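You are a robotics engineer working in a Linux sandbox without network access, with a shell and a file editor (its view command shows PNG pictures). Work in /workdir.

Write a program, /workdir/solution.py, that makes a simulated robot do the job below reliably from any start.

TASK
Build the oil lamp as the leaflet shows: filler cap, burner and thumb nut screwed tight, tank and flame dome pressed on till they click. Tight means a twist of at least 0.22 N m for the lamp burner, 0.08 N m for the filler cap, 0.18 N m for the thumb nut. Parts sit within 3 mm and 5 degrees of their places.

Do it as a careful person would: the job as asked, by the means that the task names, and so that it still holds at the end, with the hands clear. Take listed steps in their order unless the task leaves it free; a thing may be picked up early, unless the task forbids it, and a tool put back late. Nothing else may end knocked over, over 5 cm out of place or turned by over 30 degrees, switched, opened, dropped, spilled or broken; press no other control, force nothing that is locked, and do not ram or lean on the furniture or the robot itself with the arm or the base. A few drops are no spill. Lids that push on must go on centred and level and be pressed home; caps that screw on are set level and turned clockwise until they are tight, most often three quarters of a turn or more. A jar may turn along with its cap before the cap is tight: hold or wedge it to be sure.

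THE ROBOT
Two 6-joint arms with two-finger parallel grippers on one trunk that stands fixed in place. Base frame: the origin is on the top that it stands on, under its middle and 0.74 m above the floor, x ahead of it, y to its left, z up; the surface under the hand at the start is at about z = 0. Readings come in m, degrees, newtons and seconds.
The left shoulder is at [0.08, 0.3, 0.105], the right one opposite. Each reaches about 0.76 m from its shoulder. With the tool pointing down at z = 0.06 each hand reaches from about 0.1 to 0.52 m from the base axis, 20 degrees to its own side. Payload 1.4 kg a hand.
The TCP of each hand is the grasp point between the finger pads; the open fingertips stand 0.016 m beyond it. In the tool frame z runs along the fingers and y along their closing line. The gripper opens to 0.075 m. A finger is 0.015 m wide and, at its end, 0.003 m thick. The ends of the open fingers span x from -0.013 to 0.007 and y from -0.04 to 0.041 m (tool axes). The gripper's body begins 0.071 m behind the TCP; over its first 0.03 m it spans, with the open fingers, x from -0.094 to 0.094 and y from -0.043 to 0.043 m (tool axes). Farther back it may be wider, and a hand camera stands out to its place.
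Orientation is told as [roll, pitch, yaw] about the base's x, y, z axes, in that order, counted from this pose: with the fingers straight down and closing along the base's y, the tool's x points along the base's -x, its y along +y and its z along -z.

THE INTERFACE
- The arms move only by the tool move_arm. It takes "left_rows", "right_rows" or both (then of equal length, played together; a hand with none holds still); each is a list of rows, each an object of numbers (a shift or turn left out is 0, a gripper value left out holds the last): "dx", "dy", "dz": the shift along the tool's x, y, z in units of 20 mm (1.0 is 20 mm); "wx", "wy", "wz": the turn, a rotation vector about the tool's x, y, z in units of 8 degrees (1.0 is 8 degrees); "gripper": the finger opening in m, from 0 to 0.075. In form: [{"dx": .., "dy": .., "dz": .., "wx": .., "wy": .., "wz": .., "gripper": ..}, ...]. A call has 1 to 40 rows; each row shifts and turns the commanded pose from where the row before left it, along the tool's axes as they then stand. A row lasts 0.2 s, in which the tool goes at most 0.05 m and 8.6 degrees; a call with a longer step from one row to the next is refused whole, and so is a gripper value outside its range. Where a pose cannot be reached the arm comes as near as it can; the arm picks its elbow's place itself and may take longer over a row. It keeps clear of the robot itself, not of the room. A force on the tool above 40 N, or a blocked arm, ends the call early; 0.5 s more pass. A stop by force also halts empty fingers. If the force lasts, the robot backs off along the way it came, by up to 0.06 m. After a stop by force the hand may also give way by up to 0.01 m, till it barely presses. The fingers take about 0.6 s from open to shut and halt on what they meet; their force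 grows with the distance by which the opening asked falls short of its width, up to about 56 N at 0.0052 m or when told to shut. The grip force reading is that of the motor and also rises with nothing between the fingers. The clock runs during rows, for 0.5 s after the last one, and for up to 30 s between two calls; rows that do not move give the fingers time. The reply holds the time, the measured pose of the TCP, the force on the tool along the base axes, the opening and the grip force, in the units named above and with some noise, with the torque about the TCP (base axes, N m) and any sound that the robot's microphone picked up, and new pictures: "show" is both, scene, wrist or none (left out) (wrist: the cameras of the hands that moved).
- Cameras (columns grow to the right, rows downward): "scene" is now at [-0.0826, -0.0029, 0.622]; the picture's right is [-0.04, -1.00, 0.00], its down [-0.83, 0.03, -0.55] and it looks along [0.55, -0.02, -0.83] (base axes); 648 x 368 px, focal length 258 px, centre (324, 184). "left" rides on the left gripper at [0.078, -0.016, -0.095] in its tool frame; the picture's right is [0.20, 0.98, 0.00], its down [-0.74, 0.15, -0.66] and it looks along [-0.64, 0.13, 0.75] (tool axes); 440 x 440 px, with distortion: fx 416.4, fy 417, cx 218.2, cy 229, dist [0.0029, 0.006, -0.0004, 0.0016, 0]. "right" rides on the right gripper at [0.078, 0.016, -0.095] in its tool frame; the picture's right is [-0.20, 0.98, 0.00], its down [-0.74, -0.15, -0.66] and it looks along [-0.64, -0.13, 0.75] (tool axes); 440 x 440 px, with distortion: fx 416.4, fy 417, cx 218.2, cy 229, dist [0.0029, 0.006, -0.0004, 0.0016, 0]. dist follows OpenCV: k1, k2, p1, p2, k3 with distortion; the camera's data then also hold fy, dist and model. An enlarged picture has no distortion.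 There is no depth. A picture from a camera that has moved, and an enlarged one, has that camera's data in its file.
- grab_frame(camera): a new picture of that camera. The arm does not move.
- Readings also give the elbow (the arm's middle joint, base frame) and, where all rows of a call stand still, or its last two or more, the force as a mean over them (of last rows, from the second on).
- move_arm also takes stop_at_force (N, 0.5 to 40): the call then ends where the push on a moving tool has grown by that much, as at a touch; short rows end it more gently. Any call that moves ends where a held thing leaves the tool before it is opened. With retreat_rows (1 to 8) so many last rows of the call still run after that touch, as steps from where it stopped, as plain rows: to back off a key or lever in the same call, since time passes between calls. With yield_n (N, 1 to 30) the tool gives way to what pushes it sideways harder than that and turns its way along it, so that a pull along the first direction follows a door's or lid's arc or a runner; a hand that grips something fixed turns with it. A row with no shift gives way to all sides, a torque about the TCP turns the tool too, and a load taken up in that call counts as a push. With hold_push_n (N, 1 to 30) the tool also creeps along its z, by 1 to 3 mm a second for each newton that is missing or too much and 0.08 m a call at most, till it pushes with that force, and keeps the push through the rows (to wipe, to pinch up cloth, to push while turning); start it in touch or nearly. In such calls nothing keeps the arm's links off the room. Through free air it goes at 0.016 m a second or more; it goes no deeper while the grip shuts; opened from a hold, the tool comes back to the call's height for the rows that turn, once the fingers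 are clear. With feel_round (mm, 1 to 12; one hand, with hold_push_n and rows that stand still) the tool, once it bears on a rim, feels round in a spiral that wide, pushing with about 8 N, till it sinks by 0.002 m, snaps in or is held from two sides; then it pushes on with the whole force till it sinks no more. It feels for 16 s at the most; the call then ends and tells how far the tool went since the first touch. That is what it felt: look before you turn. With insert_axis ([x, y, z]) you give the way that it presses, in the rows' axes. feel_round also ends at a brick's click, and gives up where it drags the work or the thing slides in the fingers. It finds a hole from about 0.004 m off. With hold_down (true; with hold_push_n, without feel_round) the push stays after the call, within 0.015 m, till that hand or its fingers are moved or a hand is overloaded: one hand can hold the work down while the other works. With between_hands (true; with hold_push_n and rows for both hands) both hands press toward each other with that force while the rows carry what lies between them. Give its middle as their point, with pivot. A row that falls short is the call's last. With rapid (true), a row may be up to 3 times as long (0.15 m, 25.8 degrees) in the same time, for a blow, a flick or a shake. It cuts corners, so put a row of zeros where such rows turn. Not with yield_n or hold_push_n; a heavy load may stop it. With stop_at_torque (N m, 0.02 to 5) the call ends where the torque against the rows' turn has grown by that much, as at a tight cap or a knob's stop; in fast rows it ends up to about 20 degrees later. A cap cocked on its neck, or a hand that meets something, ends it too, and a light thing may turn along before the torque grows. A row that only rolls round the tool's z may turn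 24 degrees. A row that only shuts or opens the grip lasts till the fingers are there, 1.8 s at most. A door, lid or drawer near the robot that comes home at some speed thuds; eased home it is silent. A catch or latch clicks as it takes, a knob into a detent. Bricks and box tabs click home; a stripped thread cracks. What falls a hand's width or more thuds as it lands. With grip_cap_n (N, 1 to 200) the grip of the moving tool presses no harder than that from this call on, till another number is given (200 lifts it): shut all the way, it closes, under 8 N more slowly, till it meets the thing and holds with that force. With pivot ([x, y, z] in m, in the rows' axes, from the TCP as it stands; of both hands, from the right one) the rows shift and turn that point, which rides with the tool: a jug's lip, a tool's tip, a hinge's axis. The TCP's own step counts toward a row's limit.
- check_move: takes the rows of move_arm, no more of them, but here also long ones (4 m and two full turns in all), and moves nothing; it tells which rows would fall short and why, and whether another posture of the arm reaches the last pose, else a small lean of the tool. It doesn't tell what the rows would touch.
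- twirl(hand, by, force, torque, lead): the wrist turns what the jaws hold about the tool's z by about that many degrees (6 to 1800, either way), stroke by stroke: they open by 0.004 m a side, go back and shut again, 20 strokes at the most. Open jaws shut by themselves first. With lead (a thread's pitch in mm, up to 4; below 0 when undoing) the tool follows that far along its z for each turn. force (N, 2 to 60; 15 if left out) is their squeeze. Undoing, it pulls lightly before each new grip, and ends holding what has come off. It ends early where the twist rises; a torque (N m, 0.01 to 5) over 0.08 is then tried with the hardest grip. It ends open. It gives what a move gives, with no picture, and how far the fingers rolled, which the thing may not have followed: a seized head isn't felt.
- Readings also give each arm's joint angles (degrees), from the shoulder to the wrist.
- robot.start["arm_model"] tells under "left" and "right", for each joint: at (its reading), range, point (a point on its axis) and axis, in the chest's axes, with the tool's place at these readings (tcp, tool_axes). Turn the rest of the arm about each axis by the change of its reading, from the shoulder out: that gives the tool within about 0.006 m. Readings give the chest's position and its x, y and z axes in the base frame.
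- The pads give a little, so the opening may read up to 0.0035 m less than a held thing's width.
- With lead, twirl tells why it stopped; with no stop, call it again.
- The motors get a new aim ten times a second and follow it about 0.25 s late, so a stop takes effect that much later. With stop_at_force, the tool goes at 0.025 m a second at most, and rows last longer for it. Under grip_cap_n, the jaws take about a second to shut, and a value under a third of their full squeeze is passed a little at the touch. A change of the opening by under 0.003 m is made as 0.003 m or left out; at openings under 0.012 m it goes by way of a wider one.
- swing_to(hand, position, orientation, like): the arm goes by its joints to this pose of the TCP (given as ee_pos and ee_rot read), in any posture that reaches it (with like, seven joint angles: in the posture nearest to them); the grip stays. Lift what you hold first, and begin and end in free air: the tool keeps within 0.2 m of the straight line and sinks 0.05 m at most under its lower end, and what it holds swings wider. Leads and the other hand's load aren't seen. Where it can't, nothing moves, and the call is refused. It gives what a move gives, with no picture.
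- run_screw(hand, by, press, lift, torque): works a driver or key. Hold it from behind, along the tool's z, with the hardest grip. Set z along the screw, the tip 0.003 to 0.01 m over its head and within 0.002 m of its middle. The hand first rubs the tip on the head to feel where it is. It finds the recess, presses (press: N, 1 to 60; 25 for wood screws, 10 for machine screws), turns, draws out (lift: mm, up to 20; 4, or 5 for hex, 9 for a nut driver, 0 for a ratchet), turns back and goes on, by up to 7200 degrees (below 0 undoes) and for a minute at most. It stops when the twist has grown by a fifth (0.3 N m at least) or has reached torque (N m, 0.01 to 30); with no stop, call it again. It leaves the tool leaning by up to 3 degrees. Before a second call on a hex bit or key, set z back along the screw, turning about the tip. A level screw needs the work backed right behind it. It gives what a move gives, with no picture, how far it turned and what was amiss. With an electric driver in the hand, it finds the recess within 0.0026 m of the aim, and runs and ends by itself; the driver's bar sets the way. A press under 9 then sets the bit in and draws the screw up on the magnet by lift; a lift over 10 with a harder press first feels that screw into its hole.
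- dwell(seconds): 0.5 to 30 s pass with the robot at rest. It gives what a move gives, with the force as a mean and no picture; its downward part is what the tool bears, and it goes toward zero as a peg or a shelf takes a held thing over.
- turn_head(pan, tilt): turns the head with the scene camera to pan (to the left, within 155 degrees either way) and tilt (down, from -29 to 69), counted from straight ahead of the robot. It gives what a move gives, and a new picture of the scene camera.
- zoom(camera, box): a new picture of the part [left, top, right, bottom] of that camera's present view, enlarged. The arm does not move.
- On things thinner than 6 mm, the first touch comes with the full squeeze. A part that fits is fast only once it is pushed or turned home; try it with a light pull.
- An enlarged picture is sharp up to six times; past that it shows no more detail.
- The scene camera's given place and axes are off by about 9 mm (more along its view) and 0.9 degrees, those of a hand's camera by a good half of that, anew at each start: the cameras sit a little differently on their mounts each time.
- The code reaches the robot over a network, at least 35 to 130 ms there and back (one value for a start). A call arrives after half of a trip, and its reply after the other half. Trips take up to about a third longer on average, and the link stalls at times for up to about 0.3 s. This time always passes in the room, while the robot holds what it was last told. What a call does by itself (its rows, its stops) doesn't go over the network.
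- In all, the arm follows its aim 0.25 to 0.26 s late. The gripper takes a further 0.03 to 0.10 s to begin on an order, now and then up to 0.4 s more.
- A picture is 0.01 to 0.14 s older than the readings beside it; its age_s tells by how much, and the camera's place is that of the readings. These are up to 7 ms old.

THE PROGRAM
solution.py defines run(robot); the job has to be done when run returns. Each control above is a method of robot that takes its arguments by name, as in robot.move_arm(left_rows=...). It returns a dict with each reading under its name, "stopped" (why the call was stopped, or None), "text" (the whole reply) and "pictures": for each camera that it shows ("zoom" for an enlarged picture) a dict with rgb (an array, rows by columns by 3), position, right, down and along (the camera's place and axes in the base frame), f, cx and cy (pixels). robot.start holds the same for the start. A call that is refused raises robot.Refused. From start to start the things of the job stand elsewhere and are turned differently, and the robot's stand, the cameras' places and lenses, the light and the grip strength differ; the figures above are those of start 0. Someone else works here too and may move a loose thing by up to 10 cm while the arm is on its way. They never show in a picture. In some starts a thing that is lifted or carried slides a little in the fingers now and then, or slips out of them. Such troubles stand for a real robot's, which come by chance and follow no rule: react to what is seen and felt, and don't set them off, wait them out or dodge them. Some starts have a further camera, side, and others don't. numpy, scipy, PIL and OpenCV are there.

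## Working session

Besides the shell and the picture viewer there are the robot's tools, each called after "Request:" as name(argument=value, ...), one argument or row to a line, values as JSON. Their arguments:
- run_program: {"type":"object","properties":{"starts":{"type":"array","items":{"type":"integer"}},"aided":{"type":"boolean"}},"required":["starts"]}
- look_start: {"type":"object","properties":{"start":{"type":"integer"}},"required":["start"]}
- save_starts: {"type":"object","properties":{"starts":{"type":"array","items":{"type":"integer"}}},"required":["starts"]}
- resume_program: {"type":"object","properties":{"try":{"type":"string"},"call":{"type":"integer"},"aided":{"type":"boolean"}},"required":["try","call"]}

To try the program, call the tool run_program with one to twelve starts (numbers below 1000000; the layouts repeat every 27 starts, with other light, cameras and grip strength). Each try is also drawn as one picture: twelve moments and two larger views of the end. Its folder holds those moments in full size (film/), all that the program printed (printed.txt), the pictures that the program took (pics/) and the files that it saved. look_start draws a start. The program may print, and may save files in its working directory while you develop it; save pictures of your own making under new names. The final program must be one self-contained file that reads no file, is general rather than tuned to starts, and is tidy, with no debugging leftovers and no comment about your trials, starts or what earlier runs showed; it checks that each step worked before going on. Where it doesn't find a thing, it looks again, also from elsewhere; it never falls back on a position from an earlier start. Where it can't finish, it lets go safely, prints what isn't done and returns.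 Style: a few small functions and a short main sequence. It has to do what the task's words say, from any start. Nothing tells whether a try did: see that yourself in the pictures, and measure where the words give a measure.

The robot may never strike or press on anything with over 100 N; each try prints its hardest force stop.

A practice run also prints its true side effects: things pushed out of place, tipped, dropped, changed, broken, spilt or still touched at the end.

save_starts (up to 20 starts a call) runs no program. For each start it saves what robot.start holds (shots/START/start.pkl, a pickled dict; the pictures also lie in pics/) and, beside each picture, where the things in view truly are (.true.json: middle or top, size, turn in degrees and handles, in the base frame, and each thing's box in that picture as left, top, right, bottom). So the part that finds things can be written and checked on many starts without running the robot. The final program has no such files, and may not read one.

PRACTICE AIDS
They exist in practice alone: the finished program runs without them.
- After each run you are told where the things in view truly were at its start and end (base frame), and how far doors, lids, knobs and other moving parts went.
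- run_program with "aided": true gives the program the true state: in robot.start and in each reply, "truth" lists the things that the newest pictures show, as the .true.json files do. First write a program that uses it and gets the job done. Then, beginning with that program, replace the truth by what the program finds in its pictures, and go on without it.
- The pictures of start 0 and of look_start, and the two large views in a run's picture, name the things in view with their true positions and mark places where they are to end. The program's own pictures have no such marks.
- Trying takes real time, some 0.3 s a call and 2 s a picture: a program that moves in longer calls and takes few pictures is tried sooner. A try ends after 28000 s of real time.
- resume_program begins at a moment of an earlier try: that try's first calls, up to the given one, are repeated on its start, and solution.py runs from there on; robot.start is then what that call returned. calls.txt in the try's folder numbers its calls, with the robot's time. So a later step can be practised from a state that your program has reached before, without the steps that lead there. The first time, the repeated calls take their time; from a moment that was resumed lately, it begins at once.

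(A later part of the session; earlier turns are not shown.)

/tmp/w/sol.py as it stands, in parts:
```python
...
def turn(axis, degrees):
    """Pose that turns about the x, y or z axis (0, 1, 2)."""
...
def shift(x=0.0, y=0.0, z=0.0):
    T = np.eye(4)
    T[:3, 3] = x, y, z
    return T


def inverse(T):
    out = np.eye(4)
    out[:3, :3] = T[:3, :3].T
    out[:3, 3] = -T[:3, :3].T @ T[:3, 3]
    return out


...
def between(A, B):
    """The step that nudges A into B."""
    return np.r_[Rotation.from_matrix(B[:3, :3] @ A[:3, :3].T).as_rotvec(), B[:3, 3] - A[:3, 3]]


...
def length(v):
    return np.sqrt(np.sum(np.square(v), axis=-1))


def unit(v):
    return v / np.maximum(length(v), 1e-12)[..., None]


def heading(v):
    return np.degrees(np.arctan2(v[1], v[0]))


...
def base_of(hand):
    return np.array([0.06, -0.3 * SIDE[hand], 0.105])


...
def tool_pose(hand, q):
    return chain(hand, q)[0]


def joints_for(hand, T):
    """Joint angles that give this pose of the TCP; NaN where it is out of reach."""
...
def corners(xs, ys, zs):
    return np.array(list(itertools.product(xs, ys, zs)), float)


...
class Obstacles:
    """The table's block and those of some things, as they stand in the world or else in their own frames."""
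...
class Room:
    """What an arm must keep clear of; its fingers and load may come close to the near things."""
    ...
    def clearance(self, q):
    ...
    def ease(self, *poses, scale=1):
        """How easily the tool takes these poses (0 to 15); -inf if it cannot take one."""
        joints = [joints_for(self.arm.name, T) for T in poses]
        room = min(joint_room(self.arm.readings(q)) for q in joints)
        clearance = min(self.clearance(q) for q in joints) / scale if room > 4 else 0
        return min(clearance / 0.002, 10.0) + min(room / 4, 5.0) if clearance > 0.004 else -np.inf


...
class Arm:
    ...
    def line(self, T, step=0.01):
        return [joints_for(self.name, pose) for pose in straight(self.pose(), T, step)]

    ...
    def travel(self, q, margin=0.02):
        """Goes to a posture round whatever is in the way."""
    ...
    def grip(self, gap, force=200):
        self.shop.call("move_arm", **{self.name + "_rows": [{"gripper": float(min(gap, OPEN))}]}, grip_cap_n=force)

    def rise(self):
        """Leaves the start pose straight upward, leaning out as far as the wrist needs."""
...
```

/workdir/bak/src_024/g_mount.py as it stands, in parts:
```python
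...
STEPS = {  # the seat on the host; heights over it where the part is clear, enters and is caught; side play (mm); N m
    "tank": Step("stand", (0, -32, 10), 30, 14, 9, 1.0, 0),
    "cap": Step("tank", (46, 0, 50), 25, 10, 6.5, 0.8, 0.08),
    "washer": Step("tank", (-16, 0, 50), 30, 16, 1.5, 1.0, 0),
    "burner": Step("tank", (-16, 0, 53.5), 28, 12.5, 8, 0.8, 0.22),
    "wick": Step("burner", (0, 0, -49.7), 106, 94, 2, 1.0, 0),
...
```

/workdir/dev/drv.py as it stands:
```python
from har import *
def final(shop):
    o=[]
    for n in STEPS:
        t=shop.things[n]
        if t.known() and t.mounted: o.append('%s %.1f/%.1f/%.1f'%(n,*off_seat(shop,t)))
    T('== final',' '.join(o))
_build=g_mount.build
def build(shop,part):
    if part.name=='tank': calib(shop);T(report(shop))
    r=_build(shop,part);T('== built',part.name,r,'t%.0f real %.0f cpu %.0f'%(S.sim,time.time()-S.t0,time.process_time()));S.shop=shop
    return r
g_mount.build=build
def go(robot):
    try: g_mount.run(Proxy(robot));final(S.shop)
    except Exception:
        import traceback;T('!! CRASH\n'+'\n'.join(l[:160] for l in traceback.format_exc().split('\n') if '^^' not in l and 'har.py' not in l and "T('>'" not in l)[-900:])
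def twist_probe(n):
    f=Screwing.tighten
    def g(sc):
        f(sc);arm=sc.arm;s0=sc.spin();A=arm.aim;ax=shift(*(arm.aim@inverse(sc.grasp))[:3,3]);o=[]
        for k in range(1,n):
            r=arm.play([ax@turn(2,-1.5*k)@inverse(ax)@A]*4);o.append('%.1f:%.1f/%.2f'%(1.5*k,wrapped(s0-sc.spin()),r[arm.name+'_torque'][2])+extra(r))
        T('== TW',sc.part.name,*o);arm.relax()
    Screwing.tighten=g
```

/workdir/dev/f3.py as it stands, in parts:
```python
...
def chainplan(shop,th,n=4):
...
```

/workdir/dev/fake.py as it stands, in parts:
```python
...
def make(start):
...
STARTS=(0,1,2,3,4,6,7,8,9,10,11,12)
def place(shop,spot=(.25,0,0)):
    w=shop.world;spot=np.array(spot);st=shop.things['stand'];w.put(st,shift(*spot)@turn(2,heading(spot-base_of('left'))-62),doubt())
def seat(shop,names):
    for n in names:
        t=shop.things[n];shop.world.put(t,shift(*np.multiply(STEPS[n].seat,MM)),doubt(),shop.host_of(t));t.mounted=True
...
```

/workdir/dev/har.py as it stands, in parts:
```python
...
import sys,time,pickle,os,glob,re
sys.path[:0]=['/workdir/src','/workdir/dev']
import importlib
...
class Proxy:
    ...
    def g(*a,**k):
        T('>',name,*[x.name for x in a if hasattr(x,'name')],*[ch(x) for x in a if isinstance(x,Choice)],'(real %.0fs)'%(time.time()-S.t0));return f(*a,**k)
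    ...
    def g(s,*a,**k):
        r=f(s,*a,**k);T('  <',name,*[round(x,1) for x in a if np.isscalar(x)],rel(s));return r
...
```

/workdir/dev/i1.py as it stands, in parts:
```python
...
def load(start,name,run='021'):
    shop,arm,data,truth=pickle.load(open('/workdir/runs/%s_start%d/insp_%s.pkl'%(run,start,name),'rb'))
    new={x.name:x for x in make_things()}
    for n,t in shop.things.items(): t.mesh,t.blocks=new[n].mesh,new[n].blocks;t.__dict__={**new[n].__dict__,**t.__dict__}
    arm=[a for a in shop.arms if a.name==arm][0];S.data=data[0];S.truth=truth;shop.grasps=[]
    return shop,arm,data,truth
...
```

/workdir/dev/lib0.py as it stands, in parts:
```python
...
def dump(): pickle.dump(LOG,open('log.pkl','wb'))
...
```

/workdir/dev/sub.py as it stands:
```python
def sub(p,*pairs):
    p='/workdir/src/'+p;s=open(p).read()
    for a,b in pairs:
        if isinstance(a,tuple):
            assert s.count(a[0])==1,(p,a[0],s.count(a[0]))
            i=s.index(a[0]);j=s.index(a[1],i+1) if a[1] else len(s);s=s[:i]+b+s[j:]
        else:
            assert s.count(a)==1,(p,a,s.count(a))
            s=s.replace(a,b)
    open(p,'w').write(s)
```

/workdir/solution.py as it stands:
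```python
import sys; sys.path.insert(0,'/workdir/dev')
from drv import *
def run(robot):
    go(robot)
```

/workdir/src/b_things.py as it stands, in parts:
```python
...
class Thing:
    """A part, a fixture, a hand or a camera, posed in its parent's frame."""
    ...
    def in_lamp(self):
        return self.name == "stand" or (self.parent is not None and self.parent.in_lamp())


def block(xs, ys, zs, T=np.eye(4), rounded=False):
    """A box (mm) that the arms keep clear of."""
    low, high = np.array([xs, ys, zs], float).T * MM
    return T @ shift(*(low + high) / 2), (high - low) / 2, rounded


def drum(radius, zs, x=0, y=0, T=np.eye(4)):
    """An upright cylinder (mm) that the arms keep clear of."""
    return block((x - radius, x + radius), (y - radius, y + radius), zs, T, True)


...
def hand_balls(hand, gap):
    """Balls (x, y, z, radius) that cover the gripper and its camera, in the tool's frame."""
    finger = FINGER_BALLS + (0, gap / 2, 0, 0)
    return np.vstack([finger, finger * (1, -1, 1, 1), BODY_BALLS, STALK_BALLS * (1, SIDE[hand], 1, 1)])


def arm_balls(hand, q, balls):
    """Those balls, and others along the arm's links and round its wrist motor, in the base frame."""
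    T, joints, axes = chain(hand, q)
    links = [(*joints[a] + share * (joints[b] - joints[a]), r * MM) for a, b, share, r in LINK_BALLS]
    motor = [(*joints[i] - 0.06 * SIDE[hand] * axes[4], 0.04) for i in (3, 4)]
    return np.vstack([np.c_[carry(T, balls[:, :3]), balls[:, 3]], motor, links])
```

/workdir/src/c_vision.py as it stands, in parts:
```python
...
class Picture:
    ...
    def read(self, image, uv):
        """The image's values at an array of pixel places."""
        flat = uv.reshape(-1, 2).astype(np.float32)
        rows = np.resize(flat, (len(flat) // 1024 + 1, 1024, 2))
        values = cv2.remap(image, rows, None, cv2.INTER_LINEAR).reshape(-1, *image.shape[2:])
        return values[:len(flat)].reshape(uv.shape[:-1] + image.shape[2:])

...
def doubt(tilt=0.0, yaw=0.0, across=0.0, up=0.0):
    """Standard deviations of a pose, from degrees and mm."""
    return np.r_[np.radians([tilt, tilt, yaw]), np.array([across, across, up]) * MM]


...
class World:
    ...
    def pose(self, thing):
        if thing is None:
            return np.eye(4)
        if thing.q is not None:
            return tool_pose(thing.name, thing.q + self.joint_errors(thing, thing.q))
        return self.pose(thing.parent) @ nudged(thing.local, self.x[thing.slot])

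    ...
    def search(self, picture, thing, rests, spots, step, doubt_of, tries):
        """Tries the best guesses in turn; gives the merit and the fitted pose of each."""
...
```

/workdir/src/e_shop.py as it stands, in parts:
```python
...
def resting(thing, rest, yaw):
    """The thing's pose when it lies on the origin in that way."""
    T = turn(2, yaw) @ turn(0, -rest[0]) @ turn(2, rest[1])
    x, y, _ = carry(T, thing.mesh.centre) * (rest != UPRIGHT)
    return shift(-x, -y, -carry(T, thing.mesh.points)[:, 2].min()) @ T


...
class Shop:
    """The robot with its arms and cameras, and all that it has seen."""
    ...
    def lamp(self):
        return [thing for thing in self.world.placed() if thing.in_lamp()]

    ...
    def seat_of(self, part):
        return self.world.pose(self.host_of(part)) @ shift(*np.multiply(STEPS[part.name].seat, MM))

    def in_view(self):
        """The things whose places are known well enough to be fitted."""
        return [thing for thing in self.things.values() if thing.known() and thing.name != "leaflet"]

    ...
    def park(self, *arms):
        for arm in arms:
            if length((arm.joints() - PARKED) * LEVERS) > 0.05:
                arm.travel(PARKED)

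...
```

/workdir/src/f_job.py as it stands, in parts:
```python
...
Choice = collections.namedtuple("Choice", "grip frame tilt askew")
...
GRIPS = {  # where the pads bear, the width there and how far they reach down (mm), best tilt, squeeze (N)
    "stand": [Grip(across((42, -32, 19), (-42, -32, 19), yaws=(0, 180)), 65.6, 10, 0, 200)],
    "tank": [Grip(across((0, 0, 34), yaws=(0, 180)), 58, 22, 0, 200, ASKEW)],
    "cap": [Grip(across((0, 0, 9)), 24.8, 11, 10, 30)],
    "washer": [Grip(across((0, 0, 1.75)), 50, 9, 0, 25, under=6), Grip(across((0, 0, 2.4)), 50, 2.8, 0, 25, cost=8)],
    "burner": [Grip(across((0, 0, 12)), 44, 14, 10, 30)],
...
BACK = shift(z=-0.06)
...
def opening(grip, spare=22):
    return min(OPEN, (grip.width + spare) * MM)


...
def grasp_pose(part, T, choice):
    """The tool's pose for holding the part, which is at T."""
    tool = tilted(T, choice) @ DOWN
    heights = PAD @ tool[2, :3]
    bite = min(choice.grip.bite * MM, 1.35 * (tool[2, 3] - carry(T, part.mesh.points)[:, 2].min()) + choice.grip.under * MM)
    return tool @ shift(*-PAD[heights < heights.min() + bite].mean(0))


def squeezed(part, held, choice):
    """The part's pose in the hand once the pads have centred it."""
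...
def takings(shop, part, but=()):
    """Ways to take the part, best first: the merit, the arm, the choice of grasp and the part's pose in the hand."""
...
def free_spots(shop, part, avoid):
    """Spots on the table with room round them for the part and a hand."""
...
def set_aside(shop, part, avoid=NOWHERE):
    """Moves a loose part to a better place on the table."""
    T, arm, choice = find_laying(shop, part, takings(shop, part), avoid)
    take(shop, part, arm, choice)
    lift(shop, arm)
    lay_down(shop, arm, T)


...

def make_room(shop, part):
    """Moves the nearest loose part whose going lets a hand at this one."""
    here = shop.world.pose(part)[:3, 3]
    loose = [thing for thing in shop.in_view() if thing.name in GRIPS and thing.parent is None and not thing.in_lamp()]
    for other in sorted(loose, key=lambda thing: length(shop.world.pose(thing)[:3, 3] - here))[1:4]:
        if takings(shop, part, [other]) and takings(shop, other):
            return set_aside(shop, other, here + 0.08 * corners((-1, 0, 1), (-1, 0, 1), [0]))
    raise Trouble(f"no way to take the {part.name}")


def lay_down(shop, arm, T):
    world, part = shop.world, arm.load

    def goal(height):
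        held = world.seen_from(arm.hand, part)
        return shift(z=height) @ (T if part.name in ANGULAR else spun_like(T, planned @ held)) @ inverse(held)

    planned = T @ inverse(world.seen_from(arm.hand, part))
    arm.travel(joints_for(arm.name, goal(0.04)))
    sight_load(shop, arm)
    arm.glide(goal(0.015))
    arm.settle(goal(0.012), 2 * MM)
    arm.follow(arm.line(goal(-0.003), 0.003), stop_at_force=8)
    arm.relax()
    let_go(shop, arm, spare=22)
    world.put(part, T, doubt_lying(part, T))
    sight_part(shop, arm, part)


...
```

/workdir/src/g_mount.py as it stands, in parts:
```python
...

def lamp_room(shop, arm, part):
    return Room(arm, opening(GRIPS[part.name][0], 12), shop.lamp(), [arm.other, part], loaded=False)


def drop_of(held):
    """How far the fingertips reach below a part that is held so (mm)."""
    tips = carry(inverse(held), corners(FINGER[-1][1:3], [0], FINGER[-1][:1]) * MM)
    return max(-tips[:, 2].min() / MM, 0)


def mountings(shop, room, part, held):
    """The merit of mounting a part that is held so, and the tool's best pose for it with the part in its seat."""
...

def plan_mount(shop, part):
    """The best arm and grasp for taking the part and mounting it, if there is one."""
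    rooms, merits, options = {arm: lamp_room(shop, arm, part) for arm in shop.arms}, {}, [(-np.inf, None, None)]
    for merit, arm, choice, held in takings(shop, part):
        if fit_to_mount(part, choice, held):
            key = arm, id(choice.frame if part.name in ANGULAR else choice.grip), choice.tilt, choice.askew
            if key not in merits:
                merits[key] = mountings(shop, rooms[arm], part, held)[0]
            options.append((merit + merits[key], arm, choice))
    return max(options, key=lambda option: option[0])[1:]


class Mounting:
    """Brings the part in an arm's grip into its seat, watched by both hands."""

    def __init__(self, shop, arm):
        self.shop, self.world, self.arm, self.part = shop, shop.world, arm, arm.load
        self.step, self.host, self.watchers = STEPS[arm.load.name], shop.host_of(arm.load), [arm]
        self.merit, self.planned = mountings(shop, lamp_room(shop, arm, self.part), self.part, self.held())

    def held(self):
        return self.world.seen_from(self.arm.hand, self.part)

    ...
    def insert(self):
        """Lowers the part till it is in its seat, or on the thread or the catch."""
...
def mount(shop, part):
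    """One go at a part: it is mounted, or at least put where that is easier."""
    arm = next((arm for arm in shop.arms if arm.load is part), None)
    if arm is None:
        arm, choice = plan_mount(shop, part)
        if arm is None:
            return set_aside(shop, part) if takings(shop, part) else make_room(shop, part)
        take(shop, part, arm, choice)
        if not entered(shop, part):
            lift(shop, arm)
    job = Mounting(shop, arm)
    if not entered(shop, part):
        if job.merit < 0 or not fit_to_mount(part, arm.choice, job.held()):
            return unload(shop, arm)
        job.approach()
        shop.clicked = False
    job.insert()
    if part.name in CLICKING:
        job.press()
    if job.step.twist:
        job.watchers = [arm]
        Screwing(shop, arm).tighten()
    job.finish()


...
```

```bash
cd /tmp/w; cat > t30.py <<'EOF'
import sys; sys.path.insert(0,'/workdir/dev')
from f3 import *
for s in (0,3,6,7):
  for n in ('cap','washer','burner','nut','dome'):
    shop=make(s);place(shop,[(.25,0,0),(.21,-.1,0),(.29,.06,0),(.23,.04,0)][(0,3,6,7).index(s)]);seat(shop,list(STEPS)[:list(STEPS).index(n)]);th=shop.things[n]
    t=time.time();a,c=plan_mount(shop,th)
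    if not a: print(s,n,'no plan');continue
    tool=grasp_pose(th,shop.world.pose(th),c);held=squeezed(th,inverse(tool)@shop.world.pose(th),c)
    room=lamp_room(shop,a,th);m,T=mountings(shop,room,th,held);o=''
    if STEPS[n].twist:
        S0=shop.seat_of(th);g=inverse(T@held)@T
        fr=[max(itertools.takewhile(lambda x: room.ease(T@held@turn(2,w*x)@g,scale=1.6)>3,range(5,161,5)),default=0) for w in (1,-1)];o=fr
    print(s,n,a.name,ch(c),'bite',c.grip.bite,'drop %.1f merit %.1f'%(drop_of(held),m),o,'%.1fs'%(time.time()-t))
EOF
OMP_NUM_THREADS=1 python3 t30.py & 
cat > t31.py <<'EOF'
import sys; sys.path.insert(0,'/workdir/dev')
from f3 import *
for s in STARTS:
    shop=make(s);place(shop);print(s,*chainplan(shop,shop.things['tank']))
rng=np.random.default_rng(1)
for k in range(10):
    shop=make(STARTS[k]);place(shop,[(.25,0,0),(.21,-.1,0),(.29,.06,0)][k%3]);th=shop.things['tank']
    sp,room=free_spots(shop,th,NOWHERE);sp=sp[length(sp-(.25,0,0))<.4];p=sp[rng.integers(len(sp))]
    shop.world.put(th,shift(*p)@resting(th,UPRIGHT,rng.uniform(0,360)),doubt());print((p[:2]*1e3).round(),*chainplan(shop,th))
EOF
OMP_NUM_THREADS=1 python3 t31.py > t31.txt; wait; cat t31.txt
```

```text
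0 cap no plan
0 washer left w50 f22 t-20 a0 bite 9 drop 3.5 merit 23.5  4.2s
0 burner left w44 f3 t30 a0 bite 14 drop 0.0 merit 35.9 [125, 55] 2.1s
0 nut left w26 f5 t40 a0 bite 10 drop 0.0 merit 34.7 [55, 60] 1.2s
0 dome right w36 f0 t20 a0 bite 9 drop 0.0 merit 24.0  1.2s
3 cap right w25 f11 t10 a0 bite 11 drop 0.0 merit 36.8 [120, 95] 2.7s
3 washer left w50 f5 t25 a0 bite 9 drop 3.2 merit 24.0  3.3s
3 burner right w44 f15 t15 a0 bite 14 drop 0.0 merit 36.5 [65, 60] 2.7s
3 nut no plan
3 dome right w36 f16 t0 a0 bite 9 drop 0.0 merit 17.7  1.2s
6 cap right w25 f11 t10 a0 bite 11 drop 0.0 merit 36.8 [105, 120] 1.9s
6 washer left w50 f3 t5 a0 bite 9 drop 2.8 merit 23.0  3.3s
6 burner left w44 f16 t20 a0 bite 14 drop 0.0 merit 36.8 [85, 120] 2.0s
6 nut left w26 f21 t40 a0 bite 10 drop 0.0 merit 34.7 [60, 60] 1.2s
6 dome left w36 f15 t20 a0 bite 9 drop 0.0 merit 24.0  1.8s
7 cap right w25 f21 t10 a0 bite 11 drop 0.0 merit 36.8 [85, 135] 1.9s
7 washer left w50 f2 t5 a0 bite 9 drop 2.8 merit 23.2  3.6s
7 burner right w44 f2 t15 a0 bite 14 drop 0.0 merit 36.5 [65, 60] 2.4s
7 nut no plan
7 dome right w36 f0 t20 a0 bite 9 drop 0.0 merit 24.0  1.1s
0 lay [250. 575.] L0 r0 l w58 f0 t0 a0 (1s) lay [250. 575.] L0 r0 l w58 f0 t5 a0 (1s) lay [250. 575.] L0 r0 l w58 f0 t5 a0 (1s) lay [250. 575.] L0 r0 l w58 f0 t5 a0 (1s) LOOP
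1 MOUNT l w58 f0 t0 a0
2 MOUNT r w58 f1 t5 a0
3 MOUNT l w58 f0 t0 a0
4 MOUNT l w58 f0 t0 a0
6 lay [225. 575.] L0 r0 l w58 f1 t0 a-20 (1s) MOUNT l w58 f0 t0 a0
7 lay [400. 125.] L0 r0 l w58 f1 t10 a0 (1s) MOUNT l w58 f0 t0 a0
8 MOUNT l w58 f0 t10 a0
9 MOUNT l w58 f0 t0 a0
10 lay [400. 300.] L0 r0 l w58 f0 t5 a0 (1s) lay [400. 300.] L0 r0 l w58 f0 t5 a0 (1s) lay [400. 300.] L0 r0 l w58 f0 t5 a0 (1s) lay [400. 300.] L0 r0 l w58 f0 t5 a0 (1s) LOOP
11 MOUNT l w58 f0 t0 a0
12 MOUNT l w58 f0 t10 a0
[250. 225.] MOUNT r w58 f1 t5 a-20
[275. 200.] MOUNT l w58 f0 t10 a0
[ 400. -250.] MOUNT r w58 f1 t30 a0
[ 475. -250.] MOUNT r w58 f1 t10 a0
[225. 325.] MOUNT l w58 f1 t-20 a0
[475. 175.] lay [225. 575.] L0 r0 l w58 f1 t0 a-10 (1s) MOUNT l w58 f0 t0 a0
[ 225. -300.] MOUNT r w58 f1 t5 a0
[175. 125.] MOUNT l w58 f0 t0 a0
[ 350. -375.] MOUNT r w58 f1 t0 a0
[300. 350.] lay [375. 400.] L0 r0 l w58 f0 t0 a0 (1s) lay [375. 400.] L0 r0 l w58 f0 t5 a0 (1s) lay [375. 400.] L0 r0 l w58 f0 t5 a0 (1s) lay [375. 400.] L0 r0 l w58 f0 t5 a0 (1s) LOOP
```

```bash
cd /workdir; cat > /tmp/w/p3.py <<'EOF'
import sys; sys.path.insert(0,'/workdir/dev')
from sub import sub
sub('f_job.py',
(("def make_room(shop, part):","def lay_down"),
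'''def loose_near(shop, point, part):
    """The loose parts round a point other than this one, the nearest first."""
    loose = [thing for thing in shop.in_view() if thing.name in GRIPS and not thing.in_lamp() and thing is not part]
    gaps = [length((shop.world.pose(thing)[:3, 3] - point)[:2]) for thing in loose]
    return [loose[i] for i in np.argsort(gaps) if gaps[i] < 0.22]


'''))
sub('g_mount.py',
("def lamp_room(shop, arm, part):\n    return Room(arm, opening(GRIPS[part.name][0], 12), shop.lamp(), [arm.other, part], loaded=False)",
 "def lamp_room(shop, arm, part, but=()):\n    return Room(arm, opening(GRIPS[part.name][0], 12), shop.lamp(), [arm.other, part, *but], loaded=False)"),
("def plan_mount(shop, part):","def plan_mount(shop, part, but=()):"),
("lamp_room(shop, arm, part) for arm in shop.arms}","lamp_room(shop, arm, part, but) for arm in shop.arms}"),
("    for merit, arm, choice, held in takings(shop, part):\n        if fit","    for merit, arm, choice, held in takings(shop, part, but):\n        if fit"),
("class Mounting:",'''def make_room(shop, part):
    """Moves a loose thing that is in the way of taking or mounting the part, or else the part itself."""
    here, seat, free = shop.world.pose(part)[:3, 3], shop.seat_of(part)[:3, 3], bool(takings(shop, part))
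    avoid = np.vstack([point * (1, 1, 0) + 0.09 * corners((-1, 0, 1), (-1, 0, 1), [0]) for point in (here, seat)])
    crowd = loose_near(shop, seat if free else here, part)[:3]
    for but in [[thing] for thing in crowd] + [crowd] * (len(crowd) > 1):
        if (plan_mount(shop, part, but)[0] if free else takings(shop, part, but)) and takings(shop, but[0]):
            return set_aside(shop, but[0], avoid)
    set_aside(shop, part)


class Mounting:'''),
("return set_aside(shop, part) if takings(shop, part) else make_room(shop, part)","return make_room(shop, part)"))
EOF
python3 /tmp/w/p3.py; cd /tmp/w; cat > t32.py <<'EOF'
import sys; sys.path.insert(0,'/workdir/dev')
from f3 import *
import g_mount
g_mount.set_aside=lambda shop,part,avoid=None: print('   set aside',part.name,shop.world.pose(part)[:2,3]*1e3)
for s,n,sp in ((0,'tank',(.25,0,0)),(10,'tank',(.25,0,0)),(7,'tank',(.25,0,0)),(0,'cap',(.25,0,0)),(3,'nut',(.21,-.1,0))):
    shop=make(s);place(shop,sp);seat(shop,list(STEPS)[:list(STEPS).index(n)]);t=time.time();print(s,n,shop.world.pose(shop.things[n])[:2,3]*1e3);g_mount.make_room(shop,shop.things[n]);print('%.1fs'%(time.time()-t))
EOF
OMP_NUM_THREADS=1 python3 t32.py
```

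```text
Traceback (most recent call last):
  File "/tmp/w/t32.py", line 2, in <module>
    from f3 import *
  File "/workdir/dev/f3.py", line 1, in <module>
    from fake import *
  File "/workdir/dev/fake.py", line 2, in <module>
    from har import *
  File "/workdir/dev/har.py", line 95, in <module>
    for n in('unload','make_room'): traced(f_job,n)
                                    ~~~~~~^^^^^^^^^
  File "/workdir/dev/har.py", line 88, in traced
    f=getattr(mod,name)
AttributeError: module 'f_job' has no attribute 'make_room'. Did you mean: 'make_rack'?
```

```bash
cd /workdir; sed -i "s/for n in('unload','make_room'): traced(f_job,n)/traced(f_job,'unload');traced(g_mount,'make_room')/" dev/har.py; cd /tmp/w; OMP_NUM_THREADS=1 python3 t32.py
```

```text
0 tank [270. 184.]
   set aside chimney [216. -60.]
1.7s
10 tank [395. 302.]
   set aside chimney [244. -55.]
1.1s
7 tank [486. 259.]
   set aside tank [486. 259.]
1.0s
0 cap [ 434. -158.]
   set aside chimney [216. -60.]
2.9s
3 nut [ 231. -185.]
   set aside nut [ 231. -185.]
0.8s
```

```bash
cd /workdir; cat > dev/probe_body.py <<'EOF'
import sys; sys.path.insert(0,'/workdir/dev')
from har import *
def rows_of(A,poses):
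    rows=[]
    for B in poses:
        rows.append(dict(zip(("wx","wy","wz","dx","dy","dz"),(between(np.eye(4),inverse(A)@B)/ROW_UNITS).tolist())));A=B
    return rows
def run(robot):
    shop=Shop(robot);rng=np.random.default_rng(0);out=[];nut=shop.things['nut'];g=GRIPS['nut'][0]
    for a in shop.arms: a.grip(0.047);a.rise()
    shop.park(*shop.arms)
    for a in shop.arms:
        stage=turn(2,heading(np.array([.16,-.16,0])-base_of(a.name)))@turn(1,-25)@DOWN;stage[:3,3]=(.19,-.16,.21)
        a.travel(joints_for(a.name,stage));n=0;room=Room(a,.047,[None],[a.other]);t0=time.time()
        while n<500 and time.time()-t0<400:
            p=np.array([rng.uniform(.05,.17),rng.uniform(-.27,-.12),0])
            if length(p-base_of('right')*(1,1,0))<.078 or (p[0]<.111 and p[1]<-.187): continue
            c=Choice(g,g.frames[rng.integers(24)],rng.uniform(-35,45),0);tool=grasp_pose(nut,shift(*p),c)
            q=[joints_for(a.name,X) for X in (tool@BACK,tool)]
            if min(map(joint_room,q))<5: continue
            cl=room.clearance(q[1])
            if cl>.02 or cl<-.04: continue
            q0=a.hand.q;way=[tool_pose(a.name,q0+(q[0]-q0)*k/6) for k in range(1,7)]+[tool@shift(z=-.06+.005*k) for k in range(1,13)]
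            r=robot.check_move(**{a.name+'_rows':rows_of(a.aim,way)});n+=1
            out.append((a.name,p,way,cl,r['text']))
        shop.park(a)
    pickle.dump(out,open('probe.pkl','wb'));print(len(out))
EOF
cp dev/probe_body.py solution.py
```

```text
(no output)
```

Request:
run_program(
  starts=[7],
  aided=true,
)

```text
start 7: the program crashed; ended at 13 s after 6 calls; force stops 0; side effects: none; picture: runs/025_start7/film.png
truly, at the start (base frame, m): lamp stand middle [0.366, 0.074, 0.106], turned 170.0 degrees; cork washer middle [0.355, 0.275, 0.02], turned -90.0 degrees; lamp wick middle [0.355, 0.345, 0.06], turned -90.0 degrees; chimney collar middle [0.215, 0.218, 0.01], turned -74.0 degrees; glass chimney middle [0.099, -0.121, 0.08], turned -25.0 degrees; tin reflector middle [0.268, 0.476, 0.016], turned -54.0 degrees; oil tank middle [0.486, 0.259, 0.033], turned 169.0 degrees; lamp burner middle [0.343, -0.069, 0.022], turned -53.0 degrees; flame dome middle [0.423, -0.163, 0.02], turned 17.0 degrees; filler cap middle [0.381, -0.217, 0.008], turned 90.0 degrees; thumb nut middle [0.114, -0.227, 0.007], turned -85.0 degrees; leaflet middle [0.603, -0.075, 0.133], turned -88.0 degrees
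truly, at the end (base frame, m): lamp stand middle [0.366, 0.074, 0.106], turned 170.0 degrees; cork washer middle [0.355, 0.275, 0.02], turned -90.0 degrees; lamp wick middle [0.355, 0.345, 0.06], turned -90.0 degrees; chimney collar middle [0.215, 0.218, 0.01], turned -74.0 degrees; glass chimney middle [0.099, -0.121, 0.08], turned -25.0 degrees; tin reflector middle [0.268, 0.476, 0.016], turned -54.0 degrees; oil tank middle [0.486, 0.259, 0.033], turned 169.0 degrees; lamp burner middle [0.343, -0.069, 0.022], turned -53.0 degrees; flame dome middle [0.423, -0.163, 0.02], turned 17.0 degrees; filler cap middle [0.381, -0.217, 0.008], turned 90.0 degrees; thumb nut middle [0.114, -0.227, 0.007], turned -85.0 degrees
Traceback (most recent call last):
  File "solution.py", line 14, in run
    a.travel(joints_for(a.name,stage));n=0;room=Room(a,.047,[None],[a.other]);t0=time.time()
    ~~~~~~~~^^^^^^^^^^^^^^^^^^^^^^^^^^
  File "/workdir/src/d_arm.py", line 210, in travel
    raise Trouble("a pose is out of reach")
a_geometry.Trouble: a pose is out of reach
```

```bash
cd /workdir; python3 - <<'EOF'
s=open('dev/probe_body.py').read()
s=s.replace("""        stage=turn(2,heading(np.array([.16,-.16,0])-base_of(a.name)))@turn(1,-25)@DOWN;stage[:3,3]=(.19,-.16,.21)
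        a.travel(joints_for(a.name,stage));n=0""","        n=0")
s=s.replace("""            q0=a.hand.q;way=[tool_pose(a.name,q0+(q[0]-q0)*k/6) for k in range(1,7)]+""","""            q0=a.hand.q;q1=q[0].copy();q1[0]*=.7;way=[tool_pose(a.name,q0+(q1-q0)*k/3) for k in range(1,4)]+[tool_pose(a.name,q1+(q[0]-q1)*k/3) for k in range(1,4)]+""")
s=s.replace("            r=robot.check_move(**{a.name+'_rows':rows_of(a.aim,way)});n+=1\n","            try: r=robot.check_move(**{a.name+'_rows':rows_of(a.aim,way)})\n            except robot.Refused as e: r={'text':'REFUSED '+str(e)}\n            n+=1\n")
open('dev/probe_body.py','w').write(s)
EOF
cp dev/probe_body.py solution.py
```

```text
(no output)
```

Request:
run_program(
  starts=[7],
  aided=true,
)

```text
start 7: the program ran to its end; ended at 49 s after 1006 calls; force stops 0; side effects: none; picture: runs/026_start7/film.png
truly, at the start (base frame, m): lamp stand middle [0.366, 0.074, 0.106], turned 170.0 degrees; cork washer middle [0.355, 0.275, 0.02], turned -90.0 degrees; lamp wick middle [0.355, 0.345, 0.06], turned -90.0 degrees; chimney collar middle [0.215, 0.218, 0.01], turned -74.0 degrees; glass chimney middle [0.099, -0.121, 0.08], turned -25.0 degrees; tin reflector middle [0.268, 0.476, 0.016], turned -54.0 degrees; oil tank middle [0.486, 0.259, 0.033], turned 169.0 degrees; lamp burner middle [0.343, -0.069, 0.022], turned -53.0 degrees; flame dome middle [0.423, -0.163, 0.02], turned 17.0 degrees; filler cap middle [0.381, -0.217, 0.008], turned 90.0 degrees; thumb nut middle [0.114, -0.227, 0.007], turned -85.0 degrees; leaflet middle [0.603, -0.075, 0.133], turned -88.0 degrees
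truly, at the end (base frame, m): lamp stand middle [0.366, 0.074, 0.106], turned 170.0 degrees; cork washer middle [0.355, 0.275, 0.02], turned -90.0 degrees; lamp wick middle [0.355, 0.345, 0.06], turned -90.0 degrees; chimney collar middle [0.215, 0.218, 0.01], turned -74.0 degrees; glass chimney middle [0.099, -0.121, 0.08], turned -25.0 degrees; tin reflector middle [0.268, 0.476, 0.016], turned -54.0 degrees; oil tank middle [0.486, 0.259, 0.033], turned 169.0 degrees; lamp burner middle [0.343, -0.069, 0.022], turned -53.0 degrees; flame dome middle [0.423, -0.163, 0.02], turned 17.0 degrees; filler cap middle [0.381, -0.217, 0.008], turned 90.0 degrees; thumb nut middle [0.114, -0.227, 0.007], turned -85.0 degrees
1000
```

```bash
cd /tmp/w; cat > t33.py <<'EOF'
import pickle,re,collections,numpy as np
D=pickle.load(open('/workdir/runs/026_start7/probe.pkl','rb'))
C=collections.Counter((d[0],re.sub(r'-?[\d.]+','#',d[4])[:330]) for d in D)
for k,v in C.most_common(8): print(v,k)
for a in('left','right'):
    for lo,hi in ((-40,-20),(-20,-10),(-10,0),(0,4),(4,10),(10,20)):
        S=[d for d in D if d[0]==a and lo<=d[3]*1e3<hi];print(a,lo,hi,len(S),sum('body' in d[4] for d in S))
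print([d[4] for d in D if 'body' in d[4]][0])
EOF
python3 t33.py
```

```text
261 ('left', 'every row is in reach')
185 ('right', 'every row is in reach')
75 ('right', "right hand would fall short: row #, #, #, #, #, #, #, #, #, #, #, #, #, #, #, # (row #: the arm would meet the robot's body; short by # m and # degrees; no clear posture reaches the last pose from here; it does with the tool turned by [#, #, #] degrees about the base axes)")
37 ('right', "right hand would fall short: row #, #, #, #, #, #, #, #, #, #, #, #, #, #, #, # (row #: the arm would meet the robot's body; short by # m and # degrees; no clear posture reaches the last pose from here)")
24 ('right', "right hand would fall short: row #, #, #, #, #, #, #, #, #, #, # (row #: the arm would meet the robot's body; short by # m and # degrees; no clear posture reaches the last pose from here)")
22 ('left', "left hand would fall short: row #, # (row #: the arm would meet the robot's body; short by # m and # degrees; no clear posture reaches the last pose from here; it does with the tool turned by [#, #, #] degrees about the base axes)")
16 ('left', "left hand would fall short: row #, #, #, #, #, #, #, #, #, #, #, #, # (row #: the arm would meet the robot's body; short by # m and # degrees; no clear posture reaches the last pose from here; it does with the tool turned by [#, #, #] degrees about the base axes)")
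16 ('left', "left hand would fall short: row # (row #: the arm would meet the robot's body; short by # m and # degrees; no clear posture reaches the last pose from here; it does with the tool turned by [#, #, #] degrees about the base axes)")
left -40 -20 122 62
left -20 -10 101 46
left -10 0 102 46
left 0 4 38 7
left 4 10 57 10
left 10 20 80 1
right -40 -20 106 100
right -20 -10 95 82
right -10 0 116 83
right 0 4 42 21
right 4 10 58 17
right 10 20 83 12
left hand would fall short: row 6, 7, 8, 9, 10, 11, 12, 13, 14, 15, 16, 17, 18 (row 6: the arm would meet the robot's body; short by 0.031 m and 4.0 degrees; no clear posture reaches the last pose from here)
```

```bash
cd /tmp/w; cat > t34.py <<'EOF'
import sys; sys.path.insert(0,'/workdir/dev')
from har import *
D=pickle.load(open('/workdir/runs/026_start7/probe.pkl','rb'))
tr=Thing('t',blocks=[drum(55,(0,15)),drum(42,(0,700),-12),drum(60,(0,150),60,-300),block((22,98),(-400,-200),(0,6))]);ob=Obstacles(None,[tr]);N=['foot','col','base','plate']
rows=[]
for a,p,way,cl,text in D:
    m=re.search(r'fall short: row ([\d, ]+) \(row (\d+): ([^;]*); short by ([\d.]+) m',text)
    if m and 'body' not in m[3]: continue
    k=int(m[2]) if m else None
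    if k and k<8: continue
    for i,lab in ([(k-1,1),(k-2,0)] if k else [(17,0)]):
        q=joints_for(a,way[i]);B=arm_balls(a,q,hand_balls(a,.047));g=(ob.gaps(B[:,:3])-B[:,3])[1:]
        if a=='right': g[2:,-8:-6]=1
        rows.append((a,lab,way[i],q,g,p))
pickle.dump(rows,open('body_rows.pkl','wb'))
nf=2*len(FINGER_BALLS)
def nm(j): return 'fing%d'%(FINGER_BALLS[j%len(FINGER_BALLS),2]*1e3) if j<nf else 'body%d'%(j-nf) if j<nf+8 else 'stalk%d'%(j-nf-8) if j<nf+12 else 'link%d'%(j-nf-12)
for a in('left','right'):
    print(a)
    for r in [r for r in rows if r[0]==a and r[1]][:34]:
        print('  p',r[5][:2]*1e3,'z%.0f'%(r[2][2,3]*1e3),*['%s %s %.0f'%(N[b],nm(r[4][b].argmin()),r[4][b].min()*1e3) for b in (1,2,3)],sep=' | ')
EOF
OMP_NUM_THREADS=1 python3 t34.py
```

```text
left
  p | [ 110.4 -157. ] | z31 | col link6 -41 | base link1 30 | plate fing13 22
  p | [  79.6 -183.8] | z26 | col link5 47 | base fing-59 16 | plate fing13 5
  p | [ 123.5 -178.4] | z26 | col link5 18 | base fing-59 21 | plate fing13 7
  p | [  88.8 -130.9] | z20 | col link5 1 | base link1 10 | plate fing-25 44
  p | [ 135.  -222.4] | z28 | col link6 29 | base fing-59 -4 | plate fing13 12
  p | [  73.3 -166.8] | z38 | col link6 -22 | base fing-59 11 | plate fing13 30
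  p | [ 129.  -208.3] | z57 | col link6 0 | base fing-59 6 | plate fing13 36
  p | [ 111.9 -192.5] | z52 | col link7 -14 | base fing-59 16 | plate fing13 34
  p | [  51.6 -145.8] | z25 | col link6 -5 | base link1 22 | plate fing13 27
  p | [ 154.5 -217.5] | z42 | col link6 -3 | base fing-59 16 | plate fing13 32
  p | [  93.9 -141.1] | z30 | col link5 -16 | base link1 14 | plate fing5 35
  p | [  81.2 -173. ] | z57 | col link6 -29 | base fing-59 9 | plate fing13 41
  p | [  62.7 -181.2] | z65 | col link5 16 | base fing-59 3 | plate fing13 44
  p | [  95.6 -171.1] | z20 | col link6 8 | base fing-59 19 | plate fing13 22
  p | [  78.6 -178. ] | z69 | col link5 -13 | base fing-59 -7 | plate fing13 49
  p | [  94.7 -172.7] | z45 | col link7 -27 | base fing-59 19 | plate fing13 31
  p | [  57.7 -157.1] | z20 | col link6 27 | base stalk0 26 | plate fing13 15
  p | [ 106.  -184.6] | z50 | col link5 2 | base fing-59 -9 | plate fing13 37
  p | [ 120.3 -209.7] | z44 | col link6 24 | base fing-59 13 | plate fing13 24
  p | [  85.5 -175. ] | z39 | col link5 15 | base fing-59 -1 | plate fing13 20
  p | [  75.2 -181. ] | z30 | col link5 45 | base fing-59 17 | plate fing13 10
  p | [ 129.5 -145.8] | z30 | col link6 -24 | base link1 8 | plate fing-3 35
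  p | [  71.6 -142.1] | z21 | col link5 -0 | base link1 17 | plate fing5 30
  p | [  51.2 -165.9] | z24 | col link7 -1 | base fing-59 19 | plate fing13 19
  p | [  93.6 -151.8] | z25 | col link6 3 | base fing-59 7 | plate fing5 36
  p | [ 124.7 -169.1] | z40 | col link5 -11 | base link1 20 | plate fing13 26
  p | [ 110.1 -139.6] | z25 | col link5 -16 | base link1 8 | plate fing-3 34
  p | [  95.9 -153.1] | z30 | col link6 6 | base fing-59 9 | plate fing5 33
  p | [ 165.5 -165.2] | z20 | col link5 3 | base link1 3 | plate fing-25 40
  p | [  55.8 -158.5] | z41 | col link5 21 | base fing-59 29 | plate fing13 28
  p | [ 101.1 -145.9] | z25 | col link6 -23 | base link1 13 | plate fing13 27
  p | [ 134.2 -193.1] | z40 | col link5 10 | base fing-59 21 | plate fing13 23
  p | [  61.3 -155.2] | z20 | col link5 46 | base stalk0 41 | plate fing13 16
  p | [ 126.6 -224.2] | z47 | col link5 26 | base fing-59 -13 | plate fing13 27
right
  p | [  75.4 -149.1] | z55 | col link1 44 | base fing-59 14 | plate fing13 42
  p | [  56.1 -169. ] | z25 | col link0 23 | base stalk0 -14 | plate fing13 18
  p | [  90.8 -170.8] | z35 | col link8 55 | base stalk0 -9 | plate fing13 28
  p | [ 125.2 -208.1] | z70 | col stalk0 92 | base fing-59 3 | plate fing13 49
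  p | [ 150.6 -208. ] | z20 | col fing-59 174 | base stalk0 -14 | plate fing13 35
  p | [  76.7 -148.3] | z45 | col link0 7 | base stalk0 -10 | plate fing13 46
  p | [  74.8 -174. ] | z68 | col stalk0 102 | base fing-59 31 | plate fing13 46
  p | [  84.6 -185.4] | z60 | col link8 -29 | base stalk0 32 | plate fing13 45
  p | [ 165.5 -174. ] | z70 | col link8 149 | base stalk0 -12 | plate fing13 69
  p | [ 124.7 -178.4] | z20 | col stalk0 79 | base fing-59 23 | plate fing13 6
  p | [ 147.2 -241.7] | z70 | col link8 168 | base stalk0 9 | plate fing13 56
  p | [  59.7 -158.6] | z60 | col stalk0 34 | base fing-59 13 | plate fing13 43
  p | [  77.  -177.9] | z70 | col link1 43 | base stalk0 -8 | plate fing13 48
  p | [ 117.7 -200.7] | z70 | col stalk0 90 | base fing-59 2 | plate fing13 48
  p | [  58.3 -186.4] | z70 | col link0 25 | base stalk0 9 | plate fing13 49
  p | [ 152.2 -197.1] | z56 | col link0 -10 | base fing-59 27 | plate fing5 43
  p | [ 109.2 -179.1] | z58 | col link1 103 | base stalk0 -15 | plate fing13 39
  p | [ 109.3 -163.5] | z55 | col link1 58 | base fing-59 10 | plate fing13 38
  p | [ 151. -147.] | z38 | col link1 81 | base link9 16 | plate stalk0 33
  p | [  93.7 -159.1] | z38 | col link8 -41 | base stalk0 34 | plate fing13 32
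  p | [  90.9 -144.6] | z29 | col link8 -20 | base stalk0 38 | plate fing13 44
  p | [ 151.5 -214.5] | z60 | col link0 2 | base fing-59 11 | plate fing5 46
  p | [ 105.7 -173.5] | z55 | col stalk0 59 | base fing-59 23 | plate fing13 34
  p | [ 129.4 -187.7] | z61 | col link0 -33 | base fing-59 32 | plate fing13 39
  p | [  76.  -164.4] | z70 | col link0 11 | base fing-59 30 | plate fing13 49
  p | [ 165.1 -256.6] | z50 | col stalk0 159 | base fing-59 3 | plate fing13 48
  p | [ 142.8 -195.6] | z26 | col fing-59 116 | base fing-59 22 | plate fing5 27
  p | [  93.4 -186.4] | z70 | col link1 79 | base fing-59 7 | plate fing13 48
  p | [ 151.6 -138.2] | z30 | col link8 118 | base stalk0 2 | plate fing5 74
  p | [  56.  -176.7] | z70 | col link0 10 | base stalk0 1 | plate fing13 48
  p | [ 163.  -242.4] | z30 | col stalk0 201 | base stalk0 -20 | plate fing13 53
  p | [ 158.7 -258.4] | z65 | col link0 123 | base fing-59 -2 | plate fing13 54
  p | [  88.9 -148.5] | z25 | col fing-59 67 | base stalk0 2 | plate fing5 33
  p | [ 144.5 -217.6] | z60 | col link0 -5 | base fing-59 22 | plate fing13 42
```

```bash
cd /tmp/w; cat > t35.py <<'EOF'
import sys; sys.path.insert(0,'/workdir/dev')
from har import *
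D=pickle.load(open('/workdir/runs/026_start7/probe.pkl','rb'))
im=np.full((620,1300,3),255,np.uint8)
for j,a in enumerate(('left','right')):
    px=lambda x,y:(int(j*650+(-y-110)*3.8),int((175-x)*4.6))
    cv2.rectangle(im,px(98,-200),px(22,-280),(0,0,0));cv2.ellipse(im,px(60,-300),(int(60*3.8),int(60*4.6)),0,0,360,(0,0,0))
    for p in((114,-227),(94,-180)): cv2.drawMarker(im,px(*p),(255,0,0),cv2.MARKER_CROSS,20,2)
    for b,p,way,cl,text in D:
        if b!=a: continue
        m=re.search(r'\(row (\d+): ([^;]*); short by ([\d.]+) m',text);k=int(m[1]) if m else 99
        c=(0,160,0) if not m else (0,0,255) if k>=8 else (190,190,190);T_=way[-1];u=px(*p[:2]*1e3)
        cv2.circle(im,u,3,c,-1);cv2.line(im,u,px(*(p[:2]*1e3-4*unit(T_[:2,0]))),c,1)
cv2.imwrite('o.png',im)
EOF
python3 t35.py
```

```text
(no output)
```

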